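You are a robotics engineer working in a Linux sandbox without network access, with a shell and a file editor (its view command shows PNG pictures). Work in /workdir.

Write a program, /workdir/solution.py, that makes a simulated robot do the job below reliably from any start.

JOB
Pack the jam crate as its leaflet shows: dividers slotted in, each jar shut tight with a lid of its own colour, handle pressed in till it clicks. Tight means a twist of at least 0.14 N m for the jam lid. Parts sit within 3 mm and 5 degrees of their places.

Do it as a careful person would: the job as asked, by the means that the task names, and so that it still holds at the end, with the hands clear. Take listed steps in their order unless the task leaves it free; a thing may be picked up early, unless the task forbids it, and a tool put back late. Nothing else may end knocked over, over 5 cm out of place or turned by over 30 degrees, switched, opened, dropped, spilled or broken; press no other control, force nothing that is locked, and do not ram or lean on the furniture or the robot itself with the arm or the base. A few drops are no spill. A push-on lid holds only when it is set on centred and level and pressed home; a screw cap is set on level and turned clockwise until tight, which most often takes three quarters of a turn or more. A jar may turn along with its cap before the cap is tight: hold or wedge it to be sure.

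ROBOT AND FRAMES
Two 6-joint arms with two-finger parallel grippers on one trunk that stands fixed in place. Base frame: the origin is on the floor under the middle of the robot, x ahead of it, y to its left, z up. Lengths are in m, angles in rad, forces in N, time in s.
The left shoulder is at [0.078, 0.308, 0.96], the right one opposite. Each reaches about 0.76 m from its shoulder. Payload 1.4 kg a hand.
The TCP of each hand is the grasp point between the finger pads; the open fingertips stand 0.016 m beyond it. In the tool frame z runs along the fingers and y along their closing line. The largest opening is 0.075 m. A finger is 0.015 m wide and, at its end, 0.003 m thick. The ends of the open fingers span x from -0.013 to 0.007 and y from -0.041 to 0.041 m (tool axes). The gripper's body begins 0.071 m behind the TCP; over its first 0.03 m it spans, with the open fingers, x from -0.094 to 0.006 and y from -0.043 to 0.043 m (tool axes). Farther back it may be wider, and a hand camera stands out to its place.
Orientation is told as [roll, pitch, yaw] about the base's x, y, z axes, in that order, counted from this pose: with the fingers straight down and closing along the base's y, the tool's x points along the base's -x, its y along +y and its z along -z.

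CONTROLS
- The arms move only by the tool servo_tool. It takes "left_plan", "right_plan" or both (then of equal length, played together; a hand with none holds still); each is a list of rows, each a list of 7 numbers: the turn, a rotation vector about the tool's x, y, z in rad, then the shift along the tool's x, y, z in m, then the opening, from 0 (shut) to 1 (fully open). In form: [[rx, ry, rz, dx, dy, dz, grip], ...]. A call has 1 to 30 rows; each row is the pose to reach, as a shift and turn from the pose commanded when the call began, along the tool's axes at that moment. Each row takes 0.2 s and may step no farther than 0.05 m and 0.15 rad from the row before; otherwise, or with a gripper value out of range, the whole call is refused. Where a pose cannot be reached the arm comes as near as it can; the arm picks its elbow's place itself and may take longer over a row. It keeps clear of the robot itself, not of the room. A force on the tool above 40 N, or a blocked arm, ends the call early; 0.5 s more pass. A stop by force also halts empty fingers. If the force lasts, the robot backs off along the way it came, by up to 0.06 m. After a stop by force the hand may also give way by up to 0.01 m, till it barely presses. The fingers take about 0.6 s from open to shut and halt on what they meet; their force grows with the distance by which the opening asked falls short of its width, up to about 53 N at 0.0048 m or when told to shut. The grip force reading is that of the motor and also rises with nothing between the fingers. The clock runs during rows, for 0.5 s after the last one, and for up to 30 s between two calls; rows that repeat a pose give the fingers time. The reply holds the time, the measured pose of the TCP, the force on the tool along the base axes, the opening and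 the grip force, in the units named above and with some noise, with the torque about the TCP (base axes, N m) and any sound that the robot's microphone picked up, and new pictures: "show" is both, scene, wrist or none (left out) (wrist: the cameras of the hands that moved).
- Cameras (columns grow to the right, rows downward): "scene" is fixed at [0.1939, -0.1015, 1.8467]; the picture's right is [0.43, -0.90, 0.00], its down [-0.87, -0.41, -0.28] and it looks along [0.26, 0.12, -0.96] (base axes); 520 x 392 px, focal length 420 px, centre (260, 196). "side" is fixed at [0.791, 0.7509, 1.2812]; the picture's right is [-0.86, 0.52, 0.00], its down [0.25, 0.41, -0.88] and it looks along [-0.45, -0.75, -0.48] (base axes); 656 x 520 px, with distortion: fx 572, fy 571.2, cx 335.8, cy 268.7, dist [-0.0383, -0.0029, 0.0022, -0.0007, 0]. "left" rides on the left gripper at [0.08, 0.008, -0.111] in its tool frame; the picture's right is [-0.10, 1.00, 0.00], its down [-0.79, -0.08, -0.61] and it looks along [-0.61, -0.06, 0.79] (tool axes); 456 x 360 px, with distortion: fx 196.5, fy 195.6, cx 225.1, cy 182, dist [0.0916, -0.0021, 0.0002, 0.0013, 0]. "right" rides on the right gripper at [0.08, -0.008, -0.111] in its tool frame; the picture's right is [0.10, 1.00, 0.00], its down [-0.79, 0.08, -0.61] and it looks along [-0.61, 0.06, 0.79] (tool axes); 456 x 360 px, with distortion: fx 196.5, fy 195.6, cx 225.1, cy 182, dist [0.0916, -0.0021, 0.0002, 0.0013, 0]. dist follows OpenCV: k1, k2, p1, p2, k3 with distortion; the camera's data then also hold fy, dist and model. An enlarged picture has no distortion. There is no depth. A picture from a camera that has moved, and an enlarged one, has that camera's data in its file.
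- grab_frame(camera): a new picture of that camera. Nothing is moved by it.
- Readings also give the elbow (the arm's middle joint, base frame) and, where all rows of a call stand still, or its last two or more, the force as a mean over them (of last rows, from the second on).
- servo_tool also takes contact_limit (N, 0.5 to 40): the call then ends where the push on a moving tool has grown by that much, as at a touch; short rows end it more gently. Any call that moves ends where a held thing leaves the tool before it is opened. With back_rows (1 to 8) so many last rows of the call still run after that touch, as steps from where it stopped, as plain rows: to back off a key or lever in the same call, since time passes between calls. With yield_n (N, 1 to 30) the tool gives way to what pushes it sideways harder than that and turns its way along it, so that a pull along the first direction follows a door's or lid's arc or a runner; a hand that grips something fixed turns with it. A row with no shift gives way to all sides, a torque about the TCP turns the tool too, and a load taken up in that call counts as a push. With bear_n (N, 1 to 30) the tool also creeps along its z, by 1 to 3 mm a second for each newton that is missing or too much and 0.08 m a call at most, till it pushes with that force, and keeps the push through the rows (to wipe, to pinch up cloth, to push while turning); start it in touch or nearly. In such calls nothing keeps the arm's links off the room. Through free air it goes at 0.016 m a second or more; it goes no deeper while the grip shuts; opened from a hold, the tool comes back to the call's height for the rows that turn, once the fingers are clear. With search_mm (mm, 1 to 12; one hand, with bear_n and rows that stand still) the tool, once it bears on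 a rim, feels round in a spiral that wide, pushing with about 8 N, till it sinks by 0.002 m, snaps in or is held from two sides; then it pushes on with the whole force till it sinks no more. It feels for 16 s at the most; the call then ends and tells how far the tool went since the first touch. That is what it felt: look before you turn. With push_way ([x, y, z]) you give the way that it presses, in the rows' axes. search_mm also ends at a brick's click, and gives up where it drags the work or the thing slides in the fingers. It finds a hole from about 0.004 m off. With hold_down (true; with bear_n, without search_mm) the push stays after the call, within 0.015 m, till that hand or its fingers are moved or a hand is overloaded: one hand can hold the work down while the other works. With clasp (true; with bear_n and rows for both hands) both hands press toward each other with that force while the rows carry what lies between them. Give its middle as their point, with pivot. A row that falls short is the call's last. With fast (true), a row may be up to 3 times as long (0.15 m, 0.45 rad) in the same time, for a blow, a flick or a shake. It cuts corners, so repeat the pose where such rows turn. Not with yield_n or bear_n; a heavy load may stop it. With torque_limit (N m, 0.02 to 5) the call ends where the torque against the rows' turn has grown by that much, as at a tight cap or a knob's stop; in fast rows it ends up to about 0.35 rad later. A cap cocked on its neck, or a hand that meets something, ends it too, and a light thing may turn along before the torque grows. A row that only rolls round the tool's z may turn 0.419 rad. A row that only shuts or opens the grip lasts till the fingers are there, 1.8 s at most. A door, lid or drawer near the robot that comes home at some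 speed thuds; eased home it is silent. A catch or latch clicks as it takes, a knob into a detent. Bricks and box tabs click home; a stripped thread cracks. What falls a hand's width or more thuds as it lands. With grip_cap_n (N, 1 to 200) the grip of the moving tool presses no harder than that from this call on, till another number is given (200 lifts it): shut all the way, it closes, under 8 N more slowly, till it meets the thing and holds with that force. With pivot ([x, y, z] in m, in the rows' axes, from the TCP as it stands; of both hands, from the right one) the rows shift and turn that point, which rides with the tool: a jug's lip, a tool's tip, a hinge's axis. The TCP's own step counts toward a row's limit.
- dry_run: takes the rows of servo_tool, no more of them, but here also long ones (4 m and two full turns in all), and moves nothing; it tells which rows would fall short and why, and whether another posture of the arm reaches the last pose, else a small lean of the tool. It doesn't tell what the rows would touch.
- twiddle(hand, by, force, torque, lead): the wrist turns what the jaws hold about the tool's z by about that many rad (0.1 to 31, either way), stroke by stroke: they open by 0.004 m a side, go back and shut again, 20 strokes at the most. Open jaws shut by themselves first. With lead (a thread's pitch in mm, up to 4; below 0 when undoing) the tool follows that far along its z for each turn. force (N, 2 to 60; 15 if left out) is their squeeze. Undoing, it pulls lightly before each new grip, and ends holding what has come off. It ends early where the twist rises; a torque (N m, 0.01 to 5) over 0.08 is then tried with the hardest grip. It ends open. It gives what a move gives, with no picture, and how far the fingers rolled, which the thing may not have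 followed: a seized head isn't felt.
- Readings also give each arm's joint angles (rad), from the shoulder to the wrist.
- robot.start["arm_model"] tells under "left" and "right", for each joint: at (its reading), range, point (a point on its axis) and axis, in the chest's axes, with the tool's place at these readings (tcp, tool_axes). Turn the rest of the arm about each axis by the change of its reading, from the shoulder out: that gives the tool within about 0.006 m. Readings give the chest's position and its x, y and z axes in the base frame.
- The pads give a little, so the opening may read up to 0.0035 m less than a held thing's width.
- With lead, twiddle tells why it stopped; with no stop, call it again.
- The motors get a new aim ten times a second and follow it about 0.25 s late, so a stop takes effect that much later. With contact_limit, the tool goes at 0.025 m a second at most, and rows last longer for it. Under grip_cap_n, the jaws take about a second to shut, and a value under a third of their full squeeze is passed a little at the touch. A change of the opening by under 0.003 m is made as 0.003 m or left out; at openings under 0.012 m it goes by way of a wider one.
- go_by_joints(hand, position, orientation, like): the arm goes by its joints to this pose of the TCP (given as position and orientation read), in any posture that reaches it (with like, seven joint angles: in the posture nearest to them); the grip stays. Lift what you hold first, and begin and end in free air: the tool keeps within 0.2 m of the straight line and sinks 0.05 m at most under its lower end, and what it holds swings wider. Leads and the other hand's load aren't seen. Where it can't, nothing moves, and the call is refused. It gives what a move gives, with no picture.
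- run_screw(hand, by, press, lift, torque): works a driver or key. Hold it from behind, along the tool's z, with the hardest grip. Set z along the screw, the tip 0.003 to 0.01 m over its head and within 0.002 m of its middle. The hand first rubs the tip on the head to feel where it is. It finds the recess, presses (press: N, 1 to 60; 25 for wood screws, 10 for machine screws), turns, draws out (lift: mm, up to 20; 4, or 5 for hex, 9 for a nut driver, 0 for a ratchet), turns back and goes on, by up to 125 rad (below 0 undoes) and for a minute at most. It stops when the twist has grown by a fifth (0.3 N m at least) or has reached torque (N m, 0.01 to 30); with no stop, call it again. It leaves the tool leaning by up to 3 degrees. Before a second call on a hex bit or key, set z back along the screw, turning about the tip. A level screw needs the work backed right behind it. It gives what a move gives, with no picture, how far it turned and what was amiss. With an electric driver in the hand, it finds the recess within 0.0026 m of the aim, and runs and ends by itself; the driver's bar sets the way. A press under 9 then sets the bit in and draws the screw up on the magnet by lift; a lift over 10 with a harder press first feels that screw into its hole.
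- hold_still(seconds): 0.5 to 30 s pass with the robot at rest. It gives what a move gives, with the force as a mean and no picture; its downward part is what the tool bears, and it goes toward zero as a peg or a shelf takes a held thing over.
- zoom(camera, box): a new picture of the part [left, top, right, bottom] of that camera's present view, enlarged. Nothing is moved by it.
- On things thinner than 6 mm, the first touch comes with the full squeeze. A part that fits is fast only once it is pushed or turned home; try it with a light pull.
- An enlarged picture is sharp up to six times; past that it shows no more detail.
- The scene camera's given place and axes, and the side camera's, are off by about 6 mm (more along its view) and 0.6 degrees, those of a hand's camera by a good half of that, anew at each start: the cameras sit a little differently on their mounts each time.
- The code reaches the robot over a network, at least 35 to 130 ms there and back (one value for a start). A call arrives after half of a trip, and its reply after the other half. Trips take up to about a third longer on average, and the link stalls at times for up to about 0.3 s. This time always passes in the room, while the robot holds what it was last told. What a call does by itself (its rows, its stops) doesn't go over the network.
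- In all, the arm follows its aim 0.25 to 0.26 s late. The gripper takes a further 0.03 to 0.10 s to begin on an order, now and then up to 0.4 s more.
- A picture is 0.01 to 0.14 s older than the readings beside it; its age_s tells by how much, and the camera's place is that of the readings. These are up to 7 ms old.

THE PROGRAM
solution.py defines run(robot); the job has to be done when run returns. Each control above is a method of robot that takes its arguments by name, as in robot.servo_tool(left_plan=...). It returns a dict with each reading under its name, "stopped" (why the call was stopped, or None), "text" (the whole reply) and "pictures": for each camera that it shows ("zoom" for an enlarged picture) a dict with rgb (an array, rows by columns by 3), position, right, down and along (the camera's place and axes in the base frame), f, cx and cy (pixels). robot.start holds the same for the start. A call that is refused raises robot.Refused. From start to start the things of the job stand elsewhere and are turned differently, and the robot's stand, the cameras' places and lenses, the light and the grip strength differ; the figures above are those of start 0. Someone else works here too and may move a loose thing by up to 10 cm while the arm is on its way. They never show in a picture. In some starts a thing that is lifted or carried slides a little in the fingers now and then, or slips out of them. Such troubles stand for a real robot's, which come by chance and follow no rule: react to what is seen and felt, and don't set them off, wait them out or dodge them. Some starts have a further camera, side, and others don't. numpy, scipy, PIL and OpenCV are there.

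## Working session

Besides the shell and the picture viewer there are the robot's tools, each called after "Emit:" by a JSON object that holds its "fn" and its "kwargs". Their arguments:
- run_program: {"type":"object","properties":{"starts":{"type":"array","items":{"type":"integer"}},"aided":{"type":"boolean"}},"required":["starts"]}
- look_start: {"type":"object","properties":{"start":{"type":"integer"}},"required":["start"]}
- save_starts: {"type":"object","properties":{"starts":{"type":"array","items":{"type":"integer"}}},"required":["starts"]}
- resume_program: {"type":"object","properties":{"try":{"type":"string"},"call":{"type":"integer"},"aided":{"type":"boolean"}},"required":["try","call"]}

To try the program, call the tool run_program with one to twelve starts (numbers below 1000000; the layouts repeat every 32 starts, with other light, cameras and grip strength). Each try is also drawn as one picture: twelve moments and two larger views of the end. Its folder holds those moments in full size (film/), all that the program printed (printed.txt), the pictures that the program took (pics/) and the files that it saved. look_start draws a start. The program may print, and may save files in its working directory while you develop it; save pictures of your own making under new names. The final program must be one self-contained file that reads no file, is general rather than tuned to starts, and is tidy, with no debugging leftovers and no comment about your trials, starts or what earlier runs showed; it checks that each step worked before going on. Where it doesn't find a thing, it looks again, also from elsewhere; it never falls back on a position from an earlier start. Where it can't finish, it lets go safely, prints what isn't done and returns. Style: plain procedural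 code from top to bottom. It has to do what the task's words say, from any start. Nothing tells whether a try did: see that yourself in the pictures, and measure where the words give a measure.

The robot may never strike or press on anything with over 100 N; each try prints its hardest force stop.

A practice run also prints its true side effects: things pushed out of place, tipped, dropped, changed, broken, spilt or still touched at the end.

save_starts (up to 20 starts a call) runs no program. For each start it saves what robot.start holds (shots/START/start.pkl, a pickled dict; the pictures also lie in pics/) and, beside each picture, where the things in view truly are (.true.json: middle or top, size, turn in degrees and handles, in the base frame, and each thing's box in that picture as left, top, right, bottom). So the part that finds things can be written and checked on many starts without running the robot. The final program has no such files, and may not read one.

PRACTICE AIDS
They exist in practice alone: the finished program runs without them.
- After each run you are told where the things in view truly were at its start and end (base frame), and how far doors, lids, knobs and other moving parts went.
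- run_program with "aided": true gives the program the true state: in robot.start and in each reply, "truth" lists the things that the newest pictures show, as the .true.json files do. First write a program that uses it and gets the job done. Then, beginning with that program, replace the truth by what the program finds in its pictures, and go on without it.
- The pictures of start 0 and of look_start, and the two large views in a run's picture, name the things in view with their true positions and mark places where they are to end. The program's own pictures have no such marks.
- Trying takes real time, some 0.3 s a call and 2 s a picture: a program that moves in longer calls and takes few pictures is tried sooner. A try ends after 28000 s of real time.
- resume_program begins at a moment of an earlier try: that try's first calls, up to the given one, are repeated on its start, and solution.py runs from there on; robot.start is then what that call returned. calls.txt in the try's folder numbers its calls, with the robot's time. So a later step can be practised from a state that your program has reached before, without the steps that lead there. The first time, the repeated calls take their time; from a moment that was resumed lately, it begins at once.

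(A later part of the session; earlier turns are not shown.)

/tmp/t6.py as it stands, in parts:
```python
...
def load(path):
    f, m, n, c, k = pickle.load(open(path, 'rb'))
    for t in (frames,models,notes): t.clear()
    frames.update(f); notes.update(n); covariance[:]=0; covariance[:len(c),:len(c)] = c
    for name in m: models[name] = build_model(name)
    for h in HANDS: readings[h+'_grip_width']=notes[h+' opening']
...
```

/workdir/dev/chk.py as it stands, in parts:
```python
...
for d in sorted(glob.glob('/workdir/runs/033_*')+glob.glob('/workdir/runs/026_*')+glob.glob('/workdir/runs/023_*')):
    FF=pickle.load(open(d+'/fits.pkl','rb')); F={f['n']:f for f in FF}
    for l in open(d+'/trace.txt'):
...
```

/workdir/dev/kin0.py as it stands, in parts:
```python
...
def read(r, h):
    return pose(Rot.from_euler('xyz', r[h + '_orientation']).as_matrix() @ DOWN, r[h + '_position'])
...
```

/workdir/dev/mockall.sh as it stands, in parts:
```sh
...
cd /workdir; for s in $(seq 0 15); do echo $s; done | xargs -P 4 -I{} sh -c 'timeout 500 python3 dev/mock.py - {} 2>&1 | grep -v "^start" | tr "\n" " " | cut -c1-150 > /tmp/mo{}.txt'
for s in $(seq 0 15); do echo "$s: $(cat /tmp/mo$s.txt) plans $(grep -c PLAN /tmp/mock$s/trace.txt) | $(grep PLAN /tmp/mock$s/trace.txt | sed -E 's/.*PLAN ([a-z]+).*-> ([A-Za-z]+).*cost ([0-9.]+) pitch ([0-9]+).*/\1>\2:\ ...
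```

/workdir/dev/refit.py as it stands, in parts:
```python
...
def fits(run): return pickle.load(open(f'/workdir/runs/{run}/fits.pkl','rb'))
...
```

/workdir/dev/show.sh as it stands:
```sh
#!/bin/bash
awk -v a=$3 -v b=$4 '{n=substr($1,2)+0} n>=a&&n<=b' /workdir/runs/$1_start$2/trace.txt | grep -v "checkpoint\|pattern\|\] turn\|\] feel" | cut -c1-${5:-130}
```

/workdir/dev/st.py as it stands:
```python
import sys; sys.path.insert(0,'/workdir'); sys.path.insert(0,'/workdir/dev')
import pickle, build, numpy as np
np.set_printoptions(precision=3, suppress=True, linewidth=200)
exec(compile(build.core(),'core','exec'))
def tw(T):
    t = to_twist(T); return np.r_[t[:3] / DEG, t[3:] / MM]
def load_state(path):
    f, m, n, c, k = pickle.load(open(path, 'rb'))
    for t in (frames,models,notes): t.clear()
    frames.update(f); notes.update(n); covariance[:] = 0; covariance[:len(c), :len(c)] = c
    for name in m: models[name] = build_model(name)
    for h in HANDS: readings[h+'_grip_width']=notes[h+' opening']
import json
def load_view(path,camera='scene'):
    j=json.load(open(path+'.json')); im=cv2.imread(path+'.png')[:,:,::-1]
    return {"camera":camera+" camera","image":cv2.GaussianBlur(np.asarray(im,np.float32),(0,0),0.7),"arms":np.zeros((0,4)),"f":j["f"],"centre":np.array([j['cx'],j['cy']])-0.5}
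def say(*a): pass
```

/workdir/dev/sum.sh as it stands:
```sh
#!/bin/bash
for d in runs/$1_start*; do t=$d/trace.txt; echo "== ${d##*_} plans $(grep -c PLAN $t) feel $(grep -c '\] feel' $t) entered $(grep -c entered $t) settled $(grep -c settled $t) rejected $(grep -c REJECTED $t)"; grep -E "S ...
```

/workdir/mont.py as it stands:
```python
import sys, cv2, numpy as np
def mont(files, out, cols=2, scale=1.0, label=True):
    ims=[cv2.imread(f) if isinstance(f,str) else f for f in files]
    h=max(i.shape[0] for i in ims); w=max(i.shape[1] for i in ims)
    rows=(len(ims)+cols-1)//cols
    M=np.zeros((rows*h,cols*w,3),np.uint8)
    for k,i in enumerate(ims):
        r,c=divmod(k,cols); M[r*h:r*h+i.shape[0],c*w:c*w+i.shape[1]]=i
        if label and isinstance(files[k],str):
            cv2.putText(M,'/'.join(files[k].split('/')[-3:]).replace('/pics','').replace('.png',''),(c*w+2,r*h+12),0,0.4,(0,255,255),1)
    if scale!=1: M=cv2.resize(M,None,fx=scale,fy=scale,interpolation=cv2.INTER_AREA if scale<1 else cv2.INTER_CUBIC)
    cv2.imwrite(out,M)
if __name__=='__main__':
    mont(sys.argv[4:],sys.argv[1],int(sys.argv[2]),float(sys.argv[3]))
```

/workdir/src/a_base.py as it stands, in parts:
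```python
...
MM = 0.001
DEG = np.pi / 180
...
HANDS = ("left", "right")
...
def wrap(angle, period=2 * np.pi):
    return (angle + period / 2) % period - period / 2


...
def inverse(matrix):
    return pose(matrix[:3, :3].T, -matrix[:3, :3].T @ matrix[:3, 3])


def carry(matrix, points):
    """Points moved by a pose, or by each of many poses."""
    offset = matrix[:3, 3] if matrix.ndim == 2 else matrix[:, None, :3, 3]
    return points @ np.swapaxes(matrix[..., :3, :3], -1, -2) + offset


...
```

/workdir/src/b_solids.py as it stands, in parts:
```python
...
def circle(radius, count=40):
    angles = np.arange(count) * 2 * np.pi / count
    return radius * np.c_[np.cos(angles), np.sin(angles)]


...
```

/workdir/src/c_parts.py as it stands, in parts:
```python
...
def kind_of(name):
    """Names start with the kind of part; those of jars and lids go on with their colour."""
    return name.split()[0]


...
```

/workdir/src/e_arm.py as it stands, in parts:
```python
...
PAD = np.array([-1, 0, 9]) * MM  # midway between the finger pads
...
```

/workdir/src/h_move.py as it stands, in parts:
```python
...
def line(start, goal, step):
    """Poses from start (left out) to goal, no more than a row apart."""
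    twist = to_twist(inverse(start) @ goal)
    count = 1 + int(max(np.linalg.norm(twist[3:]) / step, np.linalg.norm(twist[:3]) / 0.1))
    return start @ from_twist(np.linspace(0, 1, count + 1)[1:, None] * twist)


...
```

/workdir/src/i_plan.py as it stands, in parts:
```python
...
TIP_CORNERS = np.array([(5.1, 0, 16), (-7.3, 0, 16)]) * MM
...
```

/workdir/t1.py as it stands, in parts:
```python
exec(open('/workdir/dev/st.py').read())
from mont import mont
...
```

Emit:
{"fn": "run_program", "kwargs": {"starts": [23,26,58,90]}}

```text
start 23: the program ran to its end; ended at 1185 s after 1221 calls; force stops 0; side effects: none; picture: runs/039_start23/film.png
truly, at the start (base frame, m): jam crate middle [0.515, -0.03, 0.76], turned -90.0 degrees; short divider middle [0.525, -0.181, 0.763], turned 0.0 degrees; short divider middle [0.525, -0.221, 0.763], turned 0.0 degrees; long divider middle [0.525, -0.261, 0.763], turned 0.0 degrees; strawberry jam jar middle [0.354, 0.158, 0.773], turned -97.0 degrees; strawberry jam jar middle [0.631, -0.107, 0.773], turned 90.0 degrees; apricot jam jar middle [0.571, 0.134, 0.773], turned -154.0 degrees; apricot jam jar middle [0.439, 0.233, 0.773], turned -168.0 degrees; damson jam jar middle [0.579, 0.226, 0.773], turned -51.0 degrees; damson jam jar middle [0.486, 0.137, 0.773], turned 135.0 degrees; jam lid middle [0.394, 0.08, 0.747], turned 151.0 degrees; jam lid middle [0.319, -0.178, 0.747], turned 4.0 degrees; jam lid middle [0.325, 0.27, 0.747], turned -45.0 degrees; jam lid middle [0.362, -0.026, 0.747], turned -141.0 degrees; jam lid middle [0.373, -0.269, 0.747], turned 105.0 degrees; jam lid middle [0.308, 0.064, 0.747], turned -11.0 degrees
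truly, at the end (base frame, m): jam crate middle [0.467, -0.052, 0.76], turned -95.0 degrees; short divider middle [0.469, -0.023, 0.762], turned -5.0 degrees; short divider middle [0.464, -0.08, 0.762], turned -5.0 degrees; long divider middle [0.466, -0.051, 0.762], turned 85.0 degrees; strawberry jam jar middle [0.5, 0.003, 0.778], turned -96.0 degrees; strawberry jam jar middle [0.444, 0.008, 0.778], turned 85.0 degrees; apricot jam jar middle [0.439, -0.049, 0.778], turned 85.0 degrees; apricot jam jar middle [0.496, -0.054, 0.778], turned 85.0 degrees; damson jam jar middle [0.435, -0.105, 0.778], turned -95.0 degrees; damson jam jar middle [0.491, -0.109, 0.778], turned 85.0 degrees; jam lid middle [0.5, 0.003, 0.808], turned -125.0 degrees; jam lid middle [0.444, 0.008, 0.808], turned 149.0 degrees; jam lid middle [0.496, -0.054, 0.808], turned -23.0 degrees; jam lid middle [0.439, -0.049, 0.808], turned -71.0 degrees; jam lid middle [0.435, -0.105, 0.808], turned -163.0 degrees; jam lid middle [0.491, -0.109, 0.808], turned 104.0 degrees
The crate is packed.

start 26: the program ran to its end; ended at 1232 s after 1258 calls; force stops 0; side effects: none; picture: runs/039_start26/film.png
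truly, at the start (base frame, m): jam crate middle [0.404, -0.09, 0.76], turned -89.0 degrees; short divider middle [0.404, -0.245, 0.763], turned -4.0 degrees; short divider middle [0.401, -0.285, 0.763], turned -4.0 degrees; long divider middle [0.398, -0.325, 0.763], turned -4.0 degrees; strawberry jam jar middle [0.289, 0.0, 0.773], turned -104.0 degrees; strawberry jam jar middle [0.462, 0.095, 0.773], turned -61.0 degrees; apricot jam jar middle [0.371, 0.072, 0.773], turned 124.0 degrees; apricot jam jar middle [0.284, 0.112, 0.773], turned 165.0 degrees; damson jam jar middle [0.522, -0.023, 0.773], turned 180.0 degrees; damson jam jar middle [0.405, 0.203, 0.773], turned 105.0 degrees; jam lid middle [0.279, -0.113, 0.747], turned 73.0 degrees; jam lid middle [0.224, -0.301, 0.747], turned 99.0 degrees; jam lid middle [0.226, 0.19, 0.747], turned 29.0 degrees; jam lid middle [0.517, -0.166, 0.747], turned -143.0 degrees; jam lid middle [0.231, -0.191, 0.747], turned 0.0 degrees; jam lid middle [0.206, 0.098, 0.747], turned -104.0 degrees
truly, at the end (base frame, m): jam crate middle [0.415, -0.078, 0.76], turned -91.0 degrees; short divider middle [0.416, -0.05, 0.762], turned -1.0 degrees; short divider middle [0.414, -0.106, 0.762], turned -1.0 degrees; long divider middle [0.415, -0.078, 0.762], turned 89.0 degrees; strawberry jam jar middle [0.446, -0.023, 0.778], turned -91.0 degrees; strawberry jam jar middle [0.388, -0.023, 0.778], turned 88.0 degrees; apricot jam jar middle [0.388, -0.078, 0.778], turned 88.0 degrees; apricot jam jar middle [0.444, -0.078, 0.778], turned -91.0 degrees; damson jam jar middle [0.442, -0.135, 0.778], turned 89.0 degrees; damson jam jar middle [0.386, -0.135, 0.778], turned 86.0 degrees; jam lid middle [0.388, -0.023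, 0.808], turned 175.0 degrees; jam lid middle [0.446, -0.023, 0.808], turned -83.0 degrees; jam lid middle [0.388, -0.078, 0.808], turned 36.0 degrees; jam lid middle [0.444, -0.078, 0.808], turned 44.0 degrees; jam lid middle [0.386, -0.135, 0.808], turned -155.0 degrees; jam lid middle [0.442, -0.135, 0.808], turned 59.0 degrees
The crate is packed.

start 58: the program ran to its end; ended at 1188 s after 1166 calls; force stops 0; side effects: none; picture: runs/039_start58/film.png
truly, at the start (base frame, m): jam crate middle [0.404, -0.09, 0.76], turned -89.0 degrees; short divider middle [0.404, -0.245, 0.763], turned -4.0 degrees; short divider middle [0.401, -0.285, 0.763], turned -4.0 degrees; long divider middle [0.398, -0.325, 0.763], turned -4.0 degrees; strawberry jam jar middle [0.289, 0.0, 0.773], turned -104.0 degrees; strawberry jam jar middle [0.462, 0.095, 0.773], turned -61.0 degrees; apricot jam jar middle [0.371, 0.072, 0.773], turned 124.0 degrees; apricot jam jar middle [0.284, 0.112, 0.773], turned 165.0 degrees; damson jam jar middle [0.522, -0.023, 0.773], turned 180.0 degrees; damson jam jar middle [0.405, 0.203, 0.773], turned 105.0 degrees; jam lid middle [0.279, -0.113, 0.747], turned 73.0 degrees; jam lid middle [0.224, -0.301, 0.747], turned 99.0 degrees; jam lid middle [0.226, 0.19, 0.747], turned 29.0 degrees; jam lid middle [0.517, -0.166, 0.747], turned -143.0 degrees; jam lid middle [0.231, -0.191, 0.747], turned 0.0 degrees; jam lid middle [0.206, 0.098, 0.747], turned -104.0 degrees
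truly, at the end (base frame, m): jam crate middle [0.415, -0.087, 0.76], turned -92.0 degrees; short divider middle [0.416, -0.058, 0.762], turned -2.0 degrees; short divider middle [0.414, -0.115, 0.762], turned -2.0 degrees; long divider middle [0.415, -0.087, 0.762], turned 88.0 degrees; strawberry jam jar middle [0.389, -0.029, 0.778], turned 88.0 degrees; strawberry jam jar middle [0.446, -0.032, 0.778], turned 88.0 degrees; apricot jam jar middle [0.388, -0.085, 0.778], turned 88.0 degrees; apricot jam jar middle [0.444, -0.087, 0.778], turned -92.0 degrees; damson jam jar middle [0.442, -0.143, 0.778], turned 87.0 degrees; damson jam jar middle [0.386, -0.142, 0.778], turned 88.0 degrees; jam lid middle [0.389, -0.029, 0.808], turned 176.0 degrees; jam lid middle [0.446, -0.032, 0.808], turned -32.0 degrees; jam lid middle [0.388, -0.085, 0.808], turned 81.0 degrees; jam lid middle [0.444, -0.087, 0.808], turned 5.0 degrees; jam lid middle [0.386, -0.142, 0.808], turned -148.0 degrees; jam lid middle [0.442, -0.143, 0.808], turned -39.0 degrees
The crate is packed.

start 90: the program ran to its end; ended at 1300 s after 1353 calls; force stops 0; side effects: none; picture: runs/039_start90/film.png
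truly, at the start (base frame, m): jam crate middle [0.404, -0.09, 0.76], turned -89.0 degrees; short divider middle [0.404, -0.245, 0.763], turned -4.0 degrees; short divider middle [0.401, -0.285, 0.763], turned -4.0 degrees; long divider middle [0.398, -0.325, 0.763], turned -4.0 degrees; strawberry jam jar middle [0.289, 0.0, 0.773], turned -104.0 degrees; strawberry jam jar middle [0.462, 0.095, 0.773], turned -61.0 degrees; apricot jam jar middle [0.371, 0.072, 0.773], turned 124.0 degrees; apricot jam jar middle [0.284, 0.112, 0.773], turned 165.0 degrees; damson jam jar middle [0.522, -0.023, 0.773], turned 180.0 degrees; damson jam jar middle [0.405, 0.203, 0.773], turned 105.0 degrees; jam lid middle [0.279, -0.113, 0.747], turned 73.0 degrees; jam lid middle [0.224, -0.301, 0.747], turned 99.0 degrees; jam lid middle [0.226, 0.19, 0.747], turned 29.0 degrees; jam lid middle [0.517, -0.166, 0.747], turned -143.0 degrees; jam lid middle [0.231, -0.191, 0.747], turned 0.0 degrees; jam lid middle [0.206, 0.098, 0.747], turned -104.0 degrees
truly, at the end (base frame, m): jam crate middle [0.408, -0.085, 0.76], turned -90.0 degrees; short divider middle [0.408, -0.057, 0.762], turned -1.0 degrees; short divider middle [0.408, -0.113, 0.762], turned 0.0 degrees; long divider middle [0.408, -0.085, 0.762], turned 90.0 degrees; strawberry jam jar middle [0.438, -0.028, 0.778], turned -90.0 degrees; strawberry jam jar middle [0.381, -0.029, 0.778], turned 89.0 degrees; apricot jam jar middle [0.38, -0.084, 0.778], turned 89.0 degrees; apricot jam jar middle [0.437, -0.085, 0.778], turned -91.0 degrees; damson jam jar middle [0.437, -0.141, 0.778], turned 89.0 degrees; damson jam jar middle [0.379, -0.143, 0.778], turned 89.0 degrees; jam lid middle [0.438, -0.028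, 0.808], turned 162.0 degrees; jam lid middle [0.381, -0.029, 0.808], turned -38.0 degrees; jam lid middle [0.437, -0.085, 0.808], turned 29.0 degrees; jam lid middle [0.38, -0.084, 0.808], turned 50.0 degrees; jam lid middle [0.379, -0.143, 0.808], turned -159.0 degrees; jam lid middle [0.437, -0.141, 0.808], turned -37.0 degrees
The crate is packed.
```

```bash
cd /workdir; bash dev/sum.sh 039 | sed -E 's/\[[0-9]+ [0-9]+s\] entered \[[^]]*\]; //g' | cut -c1-240; for s in 26 58 90; do grep -E "PLAN lid|PLAN jar" runs/039_start$s/trace.txt | sed -E 's/.*PLAN ([a-z]+).*-> ([A-Za-z]+).* (left|right) cost ([0-9.]+) pitch (-?[0-9]+).*/\1>\2:\4@\5/' | tr '\n' ' '; echo; done; grep "PLAN jar" runs/039_start23/trace.txt; grep -h askew runs/039_start26/trace.txt | tr '\n' ' '; grep -h "LEFT AT lid" runs/039_start26/trace.txt
```

```text
== start23 plans 17 feel 0 entered 1 settled 18 rejected 0

== start26 plans 18 feel 0 entered 1 settled 18 rejected 2
[838 833s] SETBACK 29; [841 840s] SLIPPED crate; 
== start58 plans 17 feel 0 entered 0 settled 17 rejected 0
[552 561s] SLIPPED lid orange 2; 
== start90 plans 20 feel 0 entered 0 settled 23 rejected 2
[165 162s] SLIPPED long divider; [265 228s] SETBACK 29; [272 236s] SLIPPED long divider; [297 257s] SLIPPED rack; [560 510s] SETBACK 29; [566 516s] LOST jar purple 2; 
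jar>crate:0.0@10 jar>crate:0.0@10 jar>crate:0.0@10 jar>crate:0.0@10 jar>crate:0.7@20 jar>crate:1.4@20 lid>jar:0.1@10 lid>jar:0.7@10 lid>jar:11.1@45 lid>jar:13.0@45 lid>jar:2.4@15 lid>jar:17.4@50 lid>None:20.4@-30 lid>jar:2.1@10 
jar>crate:0.0@10 jar>crate:0.0@10 jar>crate:0.0@10 jar>crate:0.0@10 jar>crate:0.9@20 jar>crate:1.6@25 lid>jar:0.2@10 lid>jar:0.6@15 lid>jar:12.0@45 lid>jar:15.6@50 lid>jar:17.4@50 lid>None:19.8@-30 lid>jar:1.5@10 
jar>crate:0.0@10 jar>crate:0.0@10 jar>crate:0.0@10 jar>crate:0.0@10 jar>crate:0.8@20 jar>crate:1.4@20 jar>crate:1.4@20 lid>jar:0.3@10 lid>jar:0.6@10 lid>jar:14.4@50 lid>jar:15.0@50 lid>None:20.1@-30 lid>jar:1.9@10 lid>None:20.2@-30 lid>jar:1.7@10 
[234 227s] PLAN jar red 2 -> crate left cost 0.7 pitch 20 [-57.   28.7]
[278 274s] PLAN jar orange 1 -> crate left cost 1.6 pitch 25 [ 0.  28.7]
[314 310s] PLAN jar orange 2 -> crate left cost 1.6 pitch 25 [  0.  -28.7]
[352 348s] PLAN jar purple 1 -> crate left cost 4.3 pitch 35 [57.  28.7]
[398 389s] PLAN jar purple 2 -> crate left cost 1.6 pitch 25 [ 57.  -28.7]
[440 430s] PLAN jar red 1 -> crate right cost 5.0 pitch 35 [-57.  -28.7]
[558 546s] askew 0.0 [667 651s] askew -0.5 [776 766s] askew -0.4 [906 903s] askew -0.4 [1011 1006s] askew 0.1 [1139 1138s] askew -0.3 [563 550s] LEFT AT lid red 2 [ 0.  -0.   0.   0.4 -0.7  0.1]
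[672 654s] LEFT AT lid orange 1 [-0.  -0.1  0.   0.1 -0.2  0.1]
[781 769s] LEFT AT lid purple 1 [-0.  -0.1 -0.   0.3  0.6 -0.6]
[838 833s] LEFT AT lid orange 2 [ 0.  0. -0. -0. -0.  0.]
[911 906s] LEFT AT lid orange 2 [-0.  -0.1 -0.  -0.1 -0.1  0. ]
[1016 1010s] LEFT AT lid red 1 [-0.  -0.1 -0.   0.1 -0.1 -0.2]
[1144 1142s] LEFT AT lid purple 2 [ 0.  -0.1 -0.  -0.3  0.1 -0.1]
```

```bash
cd /workdir && python3 - <<'E'
import glob,json,numpy as np
rows=[]
for f in glob.glob('runs/035_start23/pics/*_zoom.json'):
    j=json.load(open(f)); n=int(f.split('/')[-1].split('_')[0]); rows.append((n,j))
rows.sort(key=lambda r:r[0])
t={int(l.split()[0]):float(l.split()[1]) for l in open('runs/035_start23/calls.txt')}
prev=None
for n,j in rows:
    if 370<t.get(n,0)<520:
        p=np.array(j['position'])
        if p[2]<1.3: print(n,t[n],p.round(3),np.round(j['along'],2),round(j['f']))
        elif prev!='s': print(n,t[n],'scene')
        prev='s' if p[2]>1.3 else 'h'
E
```

```text
387 370.8 scene
388 370.9 [0.354 0.143 0.924] [ 0.93 -0.07 -0.36] 472
390 371.6 [0.356 0.145 0.893] [ 0.93 -0.07 -0.35] 497
397 377.7 [0.355 0.144 0.867] [ 0.93 -0.08 -0.36] 507
401 381.9 [0.349 0.149 0.896] [ 0.91 -0.07 -0.4 ] 468
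403 387.9 [ 0.407 -0.007  0.93 ] [ 0.61 -0.71 -0.36] 487
404 388.0 [ 0.407 -0.007  0.93 ] [ 0.61 -0.71 -0.36] 209
406 389.6 [ 0.408 -0.012  0.917] [ 0.6  -0.72 -0.34] 216
407 389.7 [ 0.408 -0.012  0.916] [ 0.6  -0.72 -0.34] 489
410 391.6 [ 0.405 -0.013  0.913] [ 0.6  -0.72 -0.35] 220
411 391.7 [ 0.405 -0.013  0.913] [ 0.6  -0.72 -0.35] 489
420 398.8 [ 0.407 -0.012  0.874] [ 0.6  -0.72 -0.35] 209
424 402.0 [ 0.412 -0.017  0.909] [ 0.61 -0.73 -0.31] 209
425 402.8 [ 0.413 -0.017  0.911] [ 0.61 -0.73 -0.3 ] 454
427 404.4 scene
429 406.0 [0.474 0.295 0.928] [ 0.75 -0.49 -0.44] 525
431 407.6 [0.474 0.294 0.904] [ 0.76 -0.49 -0.42] 555
437 413.1 [0.474 0.293 0.876] [ 0.76 -0.5  -0.43] 539
442 414.9 [0.469 0.294 0.905] [ 0.74 -0.49 -0.47] 494
444 416.8 [0.395 0.011 0.939] [ 0.27 -0.86 -0.43] 492
445 416.9 [0.395 0.011 0.939] [ 0.27 -0.86 -0.43] 284
447 418.1 [0.398 0.009 0.926] [ 0.27 -0.88 -0.4 ] 298
448 418.9 [0.398 0.009 0.926] [ 0.27 -0.88 -0.4 ] 494
451 421.2 [0.397 0.009 0.923] [ 0.27 -0.87 -0.41] 302
452 422.0 [0.397 0.009 0.923] [ 0.27 -0.87 -0.41] 494
479 447.8 [0.4   0.011 0.935] [ 0.27 -0.87 -0.4 ] 497
480 448.5 [0.4   0.011 0.935] [ 0.27 -0.87 -0.4 ] 281
482 450.3 [0.398 0.011 0.924] [ 0.26 -0.87 -0.41] 299
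483 451.7 [0.398 0.011 0.925] [ 0.27 -0.87 -0.41] 497
486 458.9 [0.397 0.009 0.92 ] [ 0.26 -0.87 -0.41] 300
487 459.0 [0.396 0.008 0.92 ] [ 0.26 -0.87 -0.41] 497
514 484.2 scene
516 484.5 [0.512 0.234 0.899] [-0.39 -0.82 -0.43] 502
528 493.7 [0.53  0.22  0.907] [-0.55 -0.71 -0.44] 510
530 495.2 scene
544 506.5 [0.401 0.014 0.938] [ 0.39  0.78 -0.49] 495
547 509.3 [0.398 0.011 0.903] [ 0.4   0.78 -0.48] 552
550 510.9 [0.398 0.013 0.879] [ 0.4   0.78 -0.49] 539
554 512.3 [0.396 0.015 0.908] [ 0.39  0.78 -0.48] 502
556 513.5 [0.398 0.014 0.94 ] [ 0.26 -0.86 -0.44] 505
557 514.3 [0.398 0.014 0.94 ] [ 0.26 -0.86 -0.44] 286
559 515.9 [0.399 0.011 0.928] [ 0.25 -0.87 -0.41] 299
560 516.7 [0.399 0.011 0.927] [ 0.25 -0.87 -0.41] 507
562 518.3 [0.398 0.01  0.924] [ 0.25 -0.88 -0.41] 303
563 519.1 [0.398 0.01  0.924] [ 0.25 -0.88 -0.41] 507
```

```bash
cd /workdir && python3 mont.py v/a.png 3 0.9 runs/035_start23/pics/{429,437,442,451,452,487}_zoom.png
```

```text
(no output)
```

View /workdir/v/a.png

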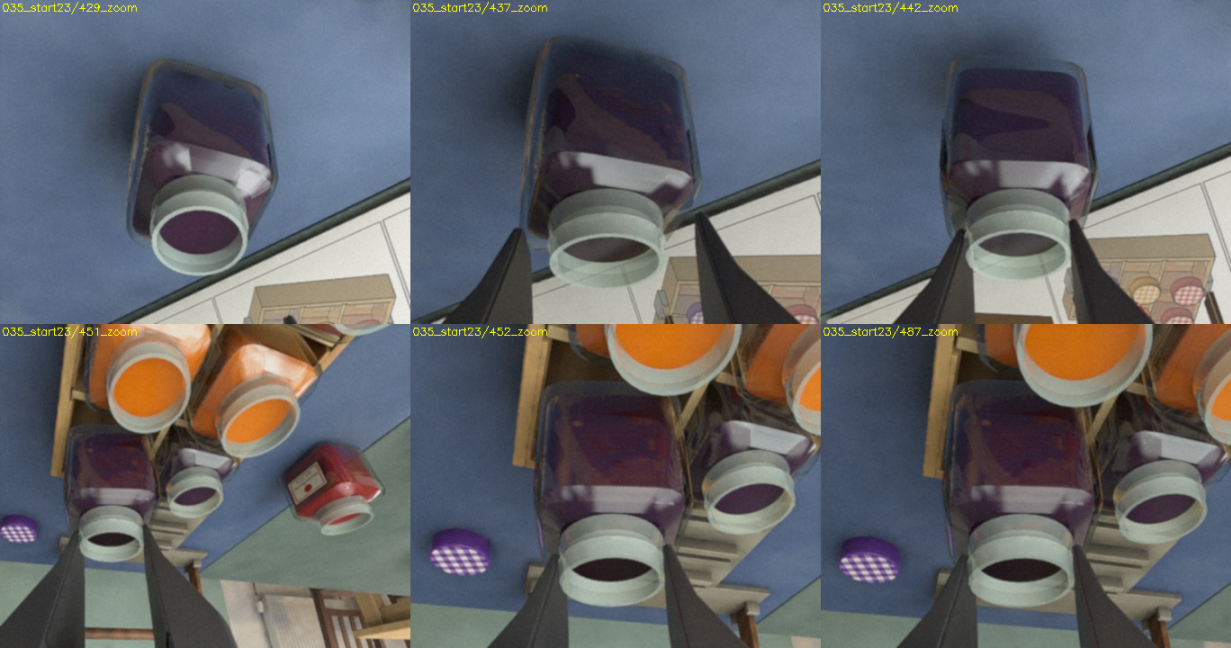

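```bash
cd /workdir && cat > dev/spin.py <<'E'
exec(open('/workdir/dev/st.py').read())
import glob
rows=[]
for d in sorted(glob.glob('runs/03[1349]_start*')):
    try: F=pickle.load(open(d+'/fits.pkl','rb'))
    except Exception: continue
    def rel(f):
        h=kind_of(f['camera']); T=inverse(f['placed'])@f['others'][h]   # hand in jar frame
        return np.arctan2(-T[0,1],T[1,1])/DEG, np.arcsin(-T[2,0])/DEG, T
    last={}
    for i,f in enumerate(F):
        if kind_of(f['name'])!='jar' or f['camera'].startswith('scene') or f['q']<.33: continue
        if f['parent'] is None: last[f['name']]=f
        elif f['parent'] in HANDS and f['name'] in last:
            b=last.pop(f['name']); held=[]
            for g in F[i:i+14]:
                if g['name']==f['name']:
                    if g['parent'] not in HANDS: break
                    held.append(g)
            y0,p0,T0=rel(b); y1,p1,_=rel(held[-1]); ya=rel(held[0])[0]
            pad=carry(T0,PAD)
            rows.append((d[5:],b['n'],f['name'],y0,wrap(ya-y0,90),wrap(y1-y0,90),p0,held[-1]['q'],(inverse(T0)@np.eye(4))[1,3]/MM,carry(T0,TIP_CORNERS)[:,2].min()/MM,f['width'][f['parent']]/MM))
pickle.dump(rows,open('/tmp/spin.pkl','wb'))
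im=np.full((420,1000,3),255,np.uint8)
for k in range(0,91,15): cv2.line(im,(50+k*10,0),(50+k*10,420),(220,220,220)); cv2.putText(im,str(k),(45+k*10,415),0,.4,(0,0,0))
for k in range(-20,21,10): cv2.line(im,(0,210-k*8),(1000,210-k*8),(220,220,220)); cv2.putText(im,str(k),(0,210-k*8),0,.4,(0,0,0))
for r in rows:
    c=(200,0,0) if r[6]<17 else (0,160,0) if r[6]<27 else (0,0,220)
    cv2.circle(im,(int(50+(r[3]%90)*10),int(210-r[5]*8)),3,c,-1)
cv2.imwrite('v/a.png',im); print(len(rows))
for r in rows:
    if abs(r[5])>6: print(r[0],r[1],r[2],'yaw %.0f first %.0f spin %.0f pitch %.0f q %.2f off %.1f tip %.1f w %.1f'%(r[3]%90,*r[4:]))
E
python3 dev/spin.py
```

```text
177
033_start102 471 jar purple 2 yaw 23 first -13 spin -14 pitch 25 q 0.48 off -0.6 tip 52.3 w 33.6
033_start105 362 jar red 1 yaw 22 first -11 spin -11 pitch 25 q 0.53 off 0.3 tip 52.7 w 33.4
033_start108 475 jar purple 1 yaw 22 first -14 spin -14 pitch 25 q 0.53 off 0.3 tip 52.5 w 33.4
033_start15 351 jar orange 1 yaw 22 first -8 spin -8 pitch 25 q 0.58 off 0.0 tip 52.3 w 33.6
033_start68 420 jar purple 1 yaw 30 first -20 spin -20 pitch 35 q 0.47 off -1.5 tip 51.7 w 32.9
033_start71 530 jar purple 2 yaw 45 first 8 spin 8 pitch 15 q 0.56 off 0.1 tip 51.7 w 33.6
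033_start8 489 jar purple 1 yaw 22 first -7 spin -8 pitch 40 q 0.34 off 0.3 tip 52.7 w 33.6
033_start97 386 jar purple 1 yaw 75 first 6 spin 7 pitch 30 q 0.56 off 1.3 tip 52.4 w 33.6
034_start224 408 jar orange 2 yaw 30 first -20 spin -19 pitch 35 q 0.51 off -0.6 tip 53.4 w 33.4
034_start225 394 jar orange 1 yaw 23 first -14 spin -14 pitch 25 q 0.59 off -0.2 tip 52.2 w 33.3
034_start229 239 jar red 1 yaw 23 first -15 spin -14 pitch 20 q 0.62 off -0.3 tip 52.2 w 33.5
034_start230 260 jar red 2 yaw 67 first 14 spin 14 pitch 10 q 0.60 off 0.8 tip 51.8 w 33.3
034_start234 409 jar purple 2 yaw 22 first -8 spin -9 pitch 30 q 0.56 off -0.2 tip 50.9 w 33.7
034_start235 532 jar red 2 yaw 90 first -2 spin -6 pitch 20 q 0.61 off 0.6 tip 52.7 w 33.8
039_start23 245 jar red 2 yaw 15 first -8 spin -9 pitch 20 q 0.58 off -0.6 tip 52.2 w 33.6
```

View /workdir/v/a.png

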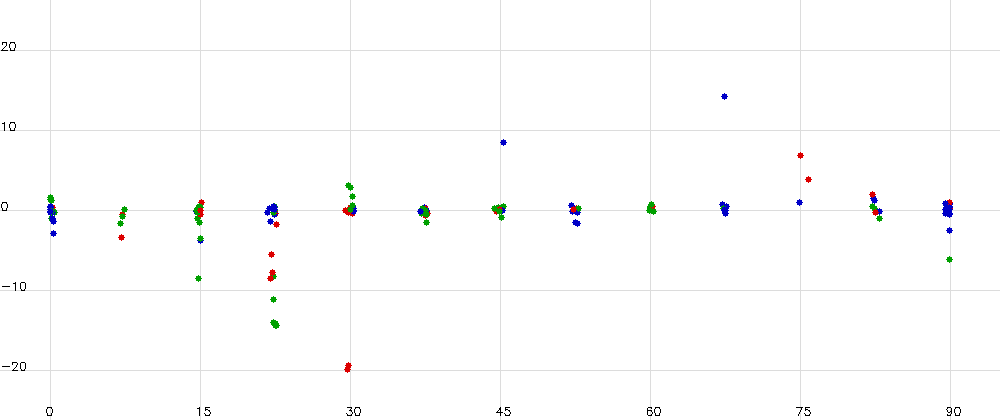

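```bash
cd /workdir && python3 - <<'E'
import pickle,numpy as np
R=pickle.load(open('/tmp/spin.pkl','rb'))
t=np.array([r[9] for r in R]); y=np.array([min(r[3]%90,90-r[3]%90) for r in R]); s=np.array([r[5] for r in R]); p=np.array([r[6] for r in R])
print('tip mean %.1f sd %.1f min %.1f max %.1f'%(t.mean(),t.std(),t.min(),t.max()))
for lo,hi in((50,52),(52,52.5),(52.5,53),(53,53.5),(53.5,54),(54,54.5),(54.5,57)):
    m=(t>=lo)&(t<hi)&(y>11)&(y<34); print(lo,hi,m.sum(),np.sort(np.abs(s[m])).round().astype(int)[::-1])
E
bash dev/show.sh 039 90 150 300 150 | grep -v "\] fit\|\] lower" | head -50; bash dev/show.sh 039 26 812 842 150 | grep -v "\] lower"; grep "\] turn" runs/039_start26/trace.txt | awk '{n=substr($1,2)+0} n>=822&&n<=838' | tail -8
```

```text
tip mean 53.0 sd 1.0 min 50.4 max 56.9
50 52 7 [20 14  9  6  1  0  0]
52 52.5 13 [14 14 14  9  8  7  4  3  2  2  2  0  0]
52.5 53 16 [14 11  8  4  3  1  1  1  1  0  0  0  0  0  0  0]
53 53.5 20 [19  1  0  0  0  0  0  0  0  0  0  0  0  0  0  0  0  0  0  0]
53.5 54 16 [4 1 1 0 0 0 0 0 0 0 0 0 0 0 0 0]
54 54.5 3 [0 0 0]
54.5 57 3 [1 0 0]
[151 149s] bare {'jar purple 2': 0.06}
[160 154s] before close [ 0.   0.1 -0.1  1.   0.1  1.1]
[161 156s] width 0.003
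[163 157s] deliver long divider crate 0.0
[165 162s] SLIPPED long divider
[174 166s] settled [-0.   0.2 -0.2 -0.  -0.1 38.4]
[189 176s] settled [-0.2 -0.1 -0.1 -0.2 -0.  39.5]
[209 190s] settled [ 0.2  0.1  0.1  0.   0.1 39.1]
[225 201s] settled [ 0.   0.   0.  -0.6  0.1 38.5]
[239 209s] settled [-0.2 -0.3  0.   0.6  0.  40.5]
[259 223s] settled [ 0.3  0.2 -0.  -0.3  0.3 39.3]
[265 228s] SETBACK 29
[266 230s] deliver long divider rack 4.1
[272 236s] SLIPPED long divider
[280 242s] settled [-0.  -0.2  0.2  0.7 -0.8 14. ]
[288 248s] down [-0.   0.1  0.2 -0.5 -0.1  2.8] [-6.0, 0.9, 14.9]
[294 252s] LEFT AT long divider [ 0.3 -0.1  0.1 -0.2 -0.2 -0. ]
[297 257s] SLIPPED rack
[829 825s] fit right lid orange 2 q 0.68 n 52 moved [-0.1  0.6  0.1 -4.7  2.2 -0.8]  
[833 830s] width 0.0321
[837 833s] fit right crate q 0.26 n 58 moved [ 0.1  0.4 -0.5 -2.1  2.3  2.5] other 0.39 REJECTED
[838 833s] fit right lid orange 2 q 0.06 n 65 moved [ 0.5 -0.1 -0.  -0.7  0.9  0.1] other 0.35 REJECTED
[838 833s] LEFT AT lid orange 2 [ 0.  0. -0. -0. -0.  0.]
[838 833s] SETBACK 29
[841 840s] fit scene crate q 0.70 n 613 moved [  0.   -0.   -0.6 -12.8   8.3   1.2] other 0.12 
[841 840s] SLIPPED crate
[842 840s] fit scene rack q 0.74 n 648 moved [ 0.1 -0.  -0.3 -0.1 -2.5  0.2] other 0.75 
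[822 817s] turn 52 [ 2.6 -3.1 57.5] [-6.7, -6.9, 7.6] 0.21
[823 818s] turn 56 [ 2.4 -3.2 57.6] [-5.9, -5.5, 6.7] 0.02
[824 819s] turn 64 [ 1.8 -3.7 57.4] [-4.3, -2.8, 8.2] 0.08
[825 820s] turn 71 [ 1.3 -3.8 57.5] [-3.9, -2.8, 6.1] 0.12
[826 821s] turn 79 [ 1.5 -3.5 57.3] [-3.3, -4.2, 5.8] 0.07
```

```bash
cd /workdir && bash dev/show.sh 039 90 158 192 140 | grep -v "\] lower" ; bash dev/show.sh 039 90 268 280 140 | grep -v "\] lower"; cd runs/039_start90; python3 ../../mont.py ../../v/a.png 3 0.62 fit0162.jpg fit0165.jpg fit0171.jpg fit0172.jpg fit0272.jpg fit0278.jpg 2>&1 | tail -1; ls fit016* fit017* fit027*
```

```text
[160 154s] fit right long divider q 0.85 n 99 moved [ 0.   0.1  0.1  0.2  0.2 -0. ]  
[160 154s] before close [ 0.   0.1 -0.1  1.   0.1  1.1]
[161 156s] width 0.003
[163 157s] fit right long divider q 0.63 n 61 moved [ 0.5  0.   0.4  0.4  0.9 -0.2] other 0.67 
[163 157s] deliver long divider crate 0.0
[165 162s] fit right long divider q 0.78 n 55 moved [ 0.3  4.   0.1 -3.8 -0.3  3.3] other 0.63 
[165 162s] SLIPPED long divider
[166 162s] fit right crate q 0.83 n 351 moved [ 0.   0.1 -0.1 -1.7  0.5  0.2] other 0.84 
[168 164s] fit right crate q 0.82 n 342 moved [ 0.   0.  -0.  -0.3  0.2 -0.1]  
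[169 164s] fit right long divider q 0.75 n 55 moved [ 0.2  0.6  0.1 -0.9 -0.2  1.3] other 0.75 
[173 166s] fit right crate q 0.83 n 333 moved [-0.   0.1 -0.1  0.6  0.4  0.4]  
[174 166s] fit right long divider q 0.76 n 55 moved [ 0.2  0.2  0.  -0.5 -0.2  1.3] other 0.78 
[174 166s] settled [-0.   0.2 -0.2 -0.  -0.1 38.4]
[182 173s] fit right long divider q 0.75 n 55 moved [ 0.2  0.   0.  -0.3 -0.1  1. ] other 0.74 
[183 173s] fit right crate q 0.81 n 353 moved [ 0.   0.  -0.1  0.4  0.3  0.2] other 0.81 
[185 175s] fit right crate q 0.83 n 336 moved [-0.   0.  -0.  -0.2 -0.  -0.2]  
[186 175s] fit right long divider q 0.77 n 55 moved [ 0.2  0.  -0.  -0.3 -0.2  1. ] other 0.77 
[188 176s] fit right crate q 0.82 n 334 moved [ 0.   0.  -0.1 -0.   0.2 -0.2]  
[189 176s] fit right long divider q 0.77 n 55 moved [ 0.2 -0.  -0.  -0.2 -0.1  0.9] other 0.75 
[189 176s] settled [-0.2 -0.1 -0.1 -0.2 -0.  39.5]
[268 234s] fit right long divider q 0.63 n 54 moved [ 0.2 -0.1  0.1  0.2  0.5 -1.2] other 0.66 
[269 234s] fit right rack q 0.70 n 454 moved [ 0.   0.2  0.3  0.3 -1.6 -0.4] other 0.70 
[271 236s] fit right rack q 0.62 n 406 moved [ 0.  -0.1  0.1 -0.1 -0.7 -0.2]  
[272 236s] fit right long divider q 0.81 n 60 moved [ 0.7 -7.5 -0.4  6.5  0.8 -3.3] other 0.66 
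[272 236s] SLIPPED long divider
[275 238s] fit right rack q 0.63 n 405 moved [ 0.   0.1  0.1  0.2 -0.3  0.3]  
[276 238s] fit right long divider q 0.87 n 60 moved [ 0.6 -0.2 -0.2  0.2  0.6 -1. ] other 0.87 
[280 242s] settled [-0.  -0.2  0.2  0.7 -0.8 14. ]
AttributeError: 'NoneType' object has no attribute 'shape'
fit0160.jpg
fit0163.jpg
fit0165.jpg
fit0166.jpg
fit0168.jpg
fit0169.jpg
fit0173.jpg
fit0174.jpg
fit0271.jpg
fit0272.jpg
fit0275.jpg
fit0276.jpg
```

```bash
cd /workdir/runs/039_start90; python3 ../../mont.py ../../v/a.png 3 0.7 fit0160.jpg fit0163.jpg fit0165.jpg fit0174.jpg fit0272.jpg fit0276.jpg
```

```text
(no output)
```

View /workdir/v/a.png

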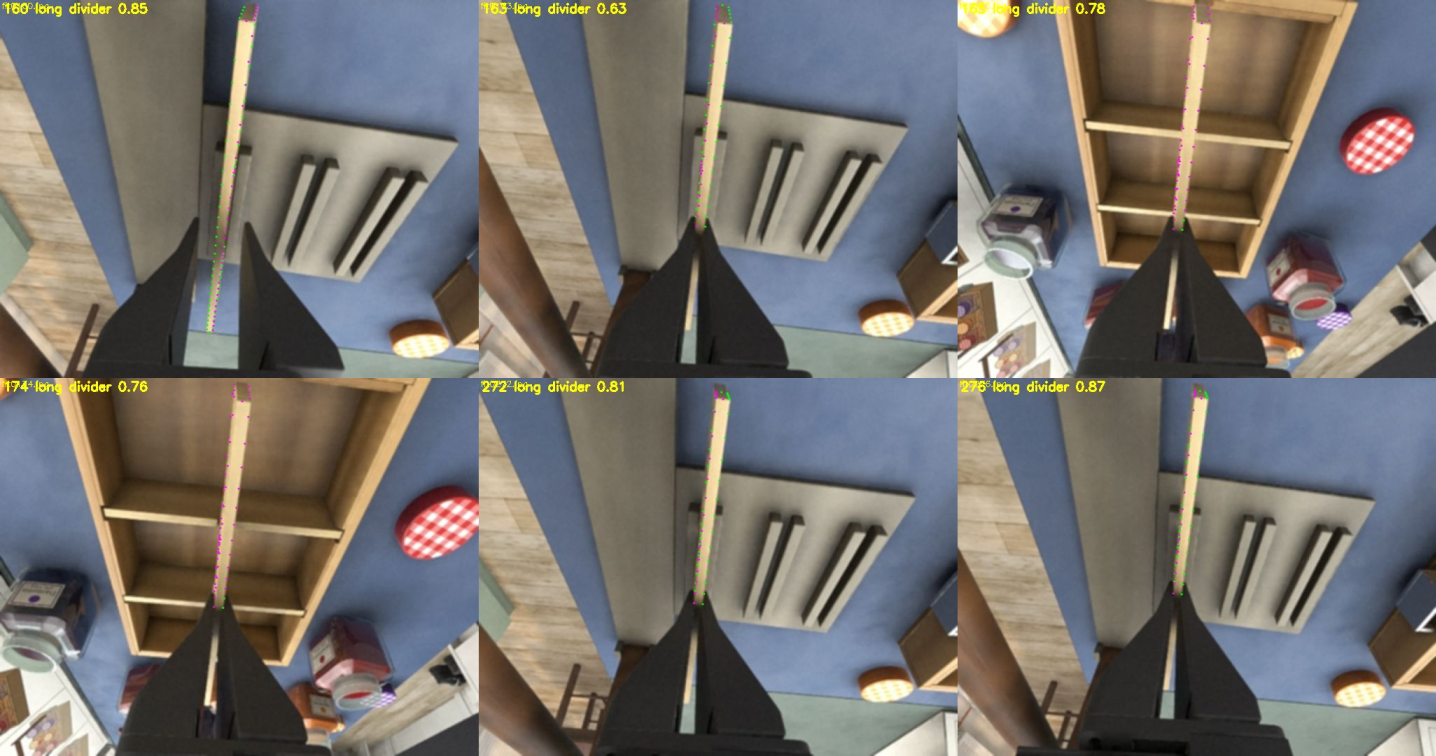

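```bash
cd /workdir && grep -B1 -E "SLIPPED (short|long|handle)" runs/0{26,27,28,29,30,31,32,33,34,39}_start*/trace.txt 2>/dev/null | grep "\] fit" | sed 's#runs/##; s#/trace.txt##' | cut -c1-140; ls -d runs/0{26,27,28,29,30,31,32,33,34,39}_start* | wc -l; for d in runs/03[1349]_start*; do awk -v d=$d '/PLAN/{if(n>1)printf "%s:%s:%d ", substr(d,6), w, n; n=0; w=$4} /settled/{n++} END{if(n>1)printf "%s:%s:%d ", substr(d,6), w, n}' $d/trace.txt; done; echo
```

```text
026_start65-[198 196s] fit right long divider q 0.79 n 62 moved [ 2.6 -4.4 -0.1  3.4  1.7  1.8] other 0.69 
026_start65-[233 228s] fit right long divider q 0.84 n 109 moved [-0.1  8.8  0.4 -3.6 -1.1 21.9] other 0.12 
026_start68-[232 214s] fit right short divider 2 q 0.75 n 33 moved [ 0.  -2.1 -0.1  3.1  0.1 -0.8] other 0.65 
026_start72-[205 196s] fit right long divider q 0.80 n 56 moved [ 1.4 -2.9 -0.2  1.7  1.   0.2] other 0.70 
026_start75-[283 292s] fit right long divider q 0.90 n 93 moved [-0.1 -8.9 -0.4  3.7 -0.5 22.3] other 0.15 
026_start79-[170 166s] fit right long divider q 0.80 n 43 moved [ 1.4 -3.8 -0.2  2.5  1.1  0.7] other 0.60 
030_start15-[348 302s] fit right handle q 0.58 n 69 moved [ 0.1  5.8  0.5 -5.4 -0.5  3.4] other 0.43 
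030_start15-[354 304s] fit scene handle q 0.66 n 172 moved [ 0.2 -2.4 -0.2 -2.4  1.2 -1.8] other 0.25 
030_start15-[445 377s] fit right handle q 0.78 n 59 moved [ 0.   2.8 -0.1 -8.2  0.5  0.1] other 0.60 
033_start108-[154 162s] fit right short divider 1 q 0.73 n 33 moved [-0.   2.9 -0.2 -0.7 -0.1 -4.2] other 0.63 
033_start66-[204 201s] fit right short divider 2 q 0.71 n 32 moved [ 0.1 -0.2 -0.2  3.1  0.   0.3] other 0.62 
033_start66-[208 202s] fit right short divider 2 q 0.70 n 32 moved [-0.1 -2.  -0.   0.6  0.   0. ] other 0.61 
034_start226-[160 166s] fit right short divider 2 q 0.82 n 84 moved [ 2.3  0.  -0.  -0.1  1.5  0.4] other 0.73 
039_start90-[165 162s] fit right long divider q 0.78 n 55 moved [ 0.3  4.   0.1 -3.8 -0.3  3.3] other 0.63 
039_start90-[272 236s] fit right long divider q 0.81 n 60 moved [ 0.7 -7.5 -0.4  6.5  0.8 -3.3] other 0.66 
56
033_start102:short:2 033_start75:lid:2 033_start79:jar:3 033_start79:lid:2 034_start225:long:3 034_start227:short:2 034_start235:short:2 034_start235:long:2 034_start237:lid:2 034_start238:handle:3 039_start23:handle:3 039_start26:handle:3 039_start58:handle:2 039_start90:long:7 ls: cannot access 'runs/027_start*': No such file or directory
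ls: cannot access 'runs/028_start*': No such file or directory
ls: cannot access 'runs/029_start*': No such file or directory
```

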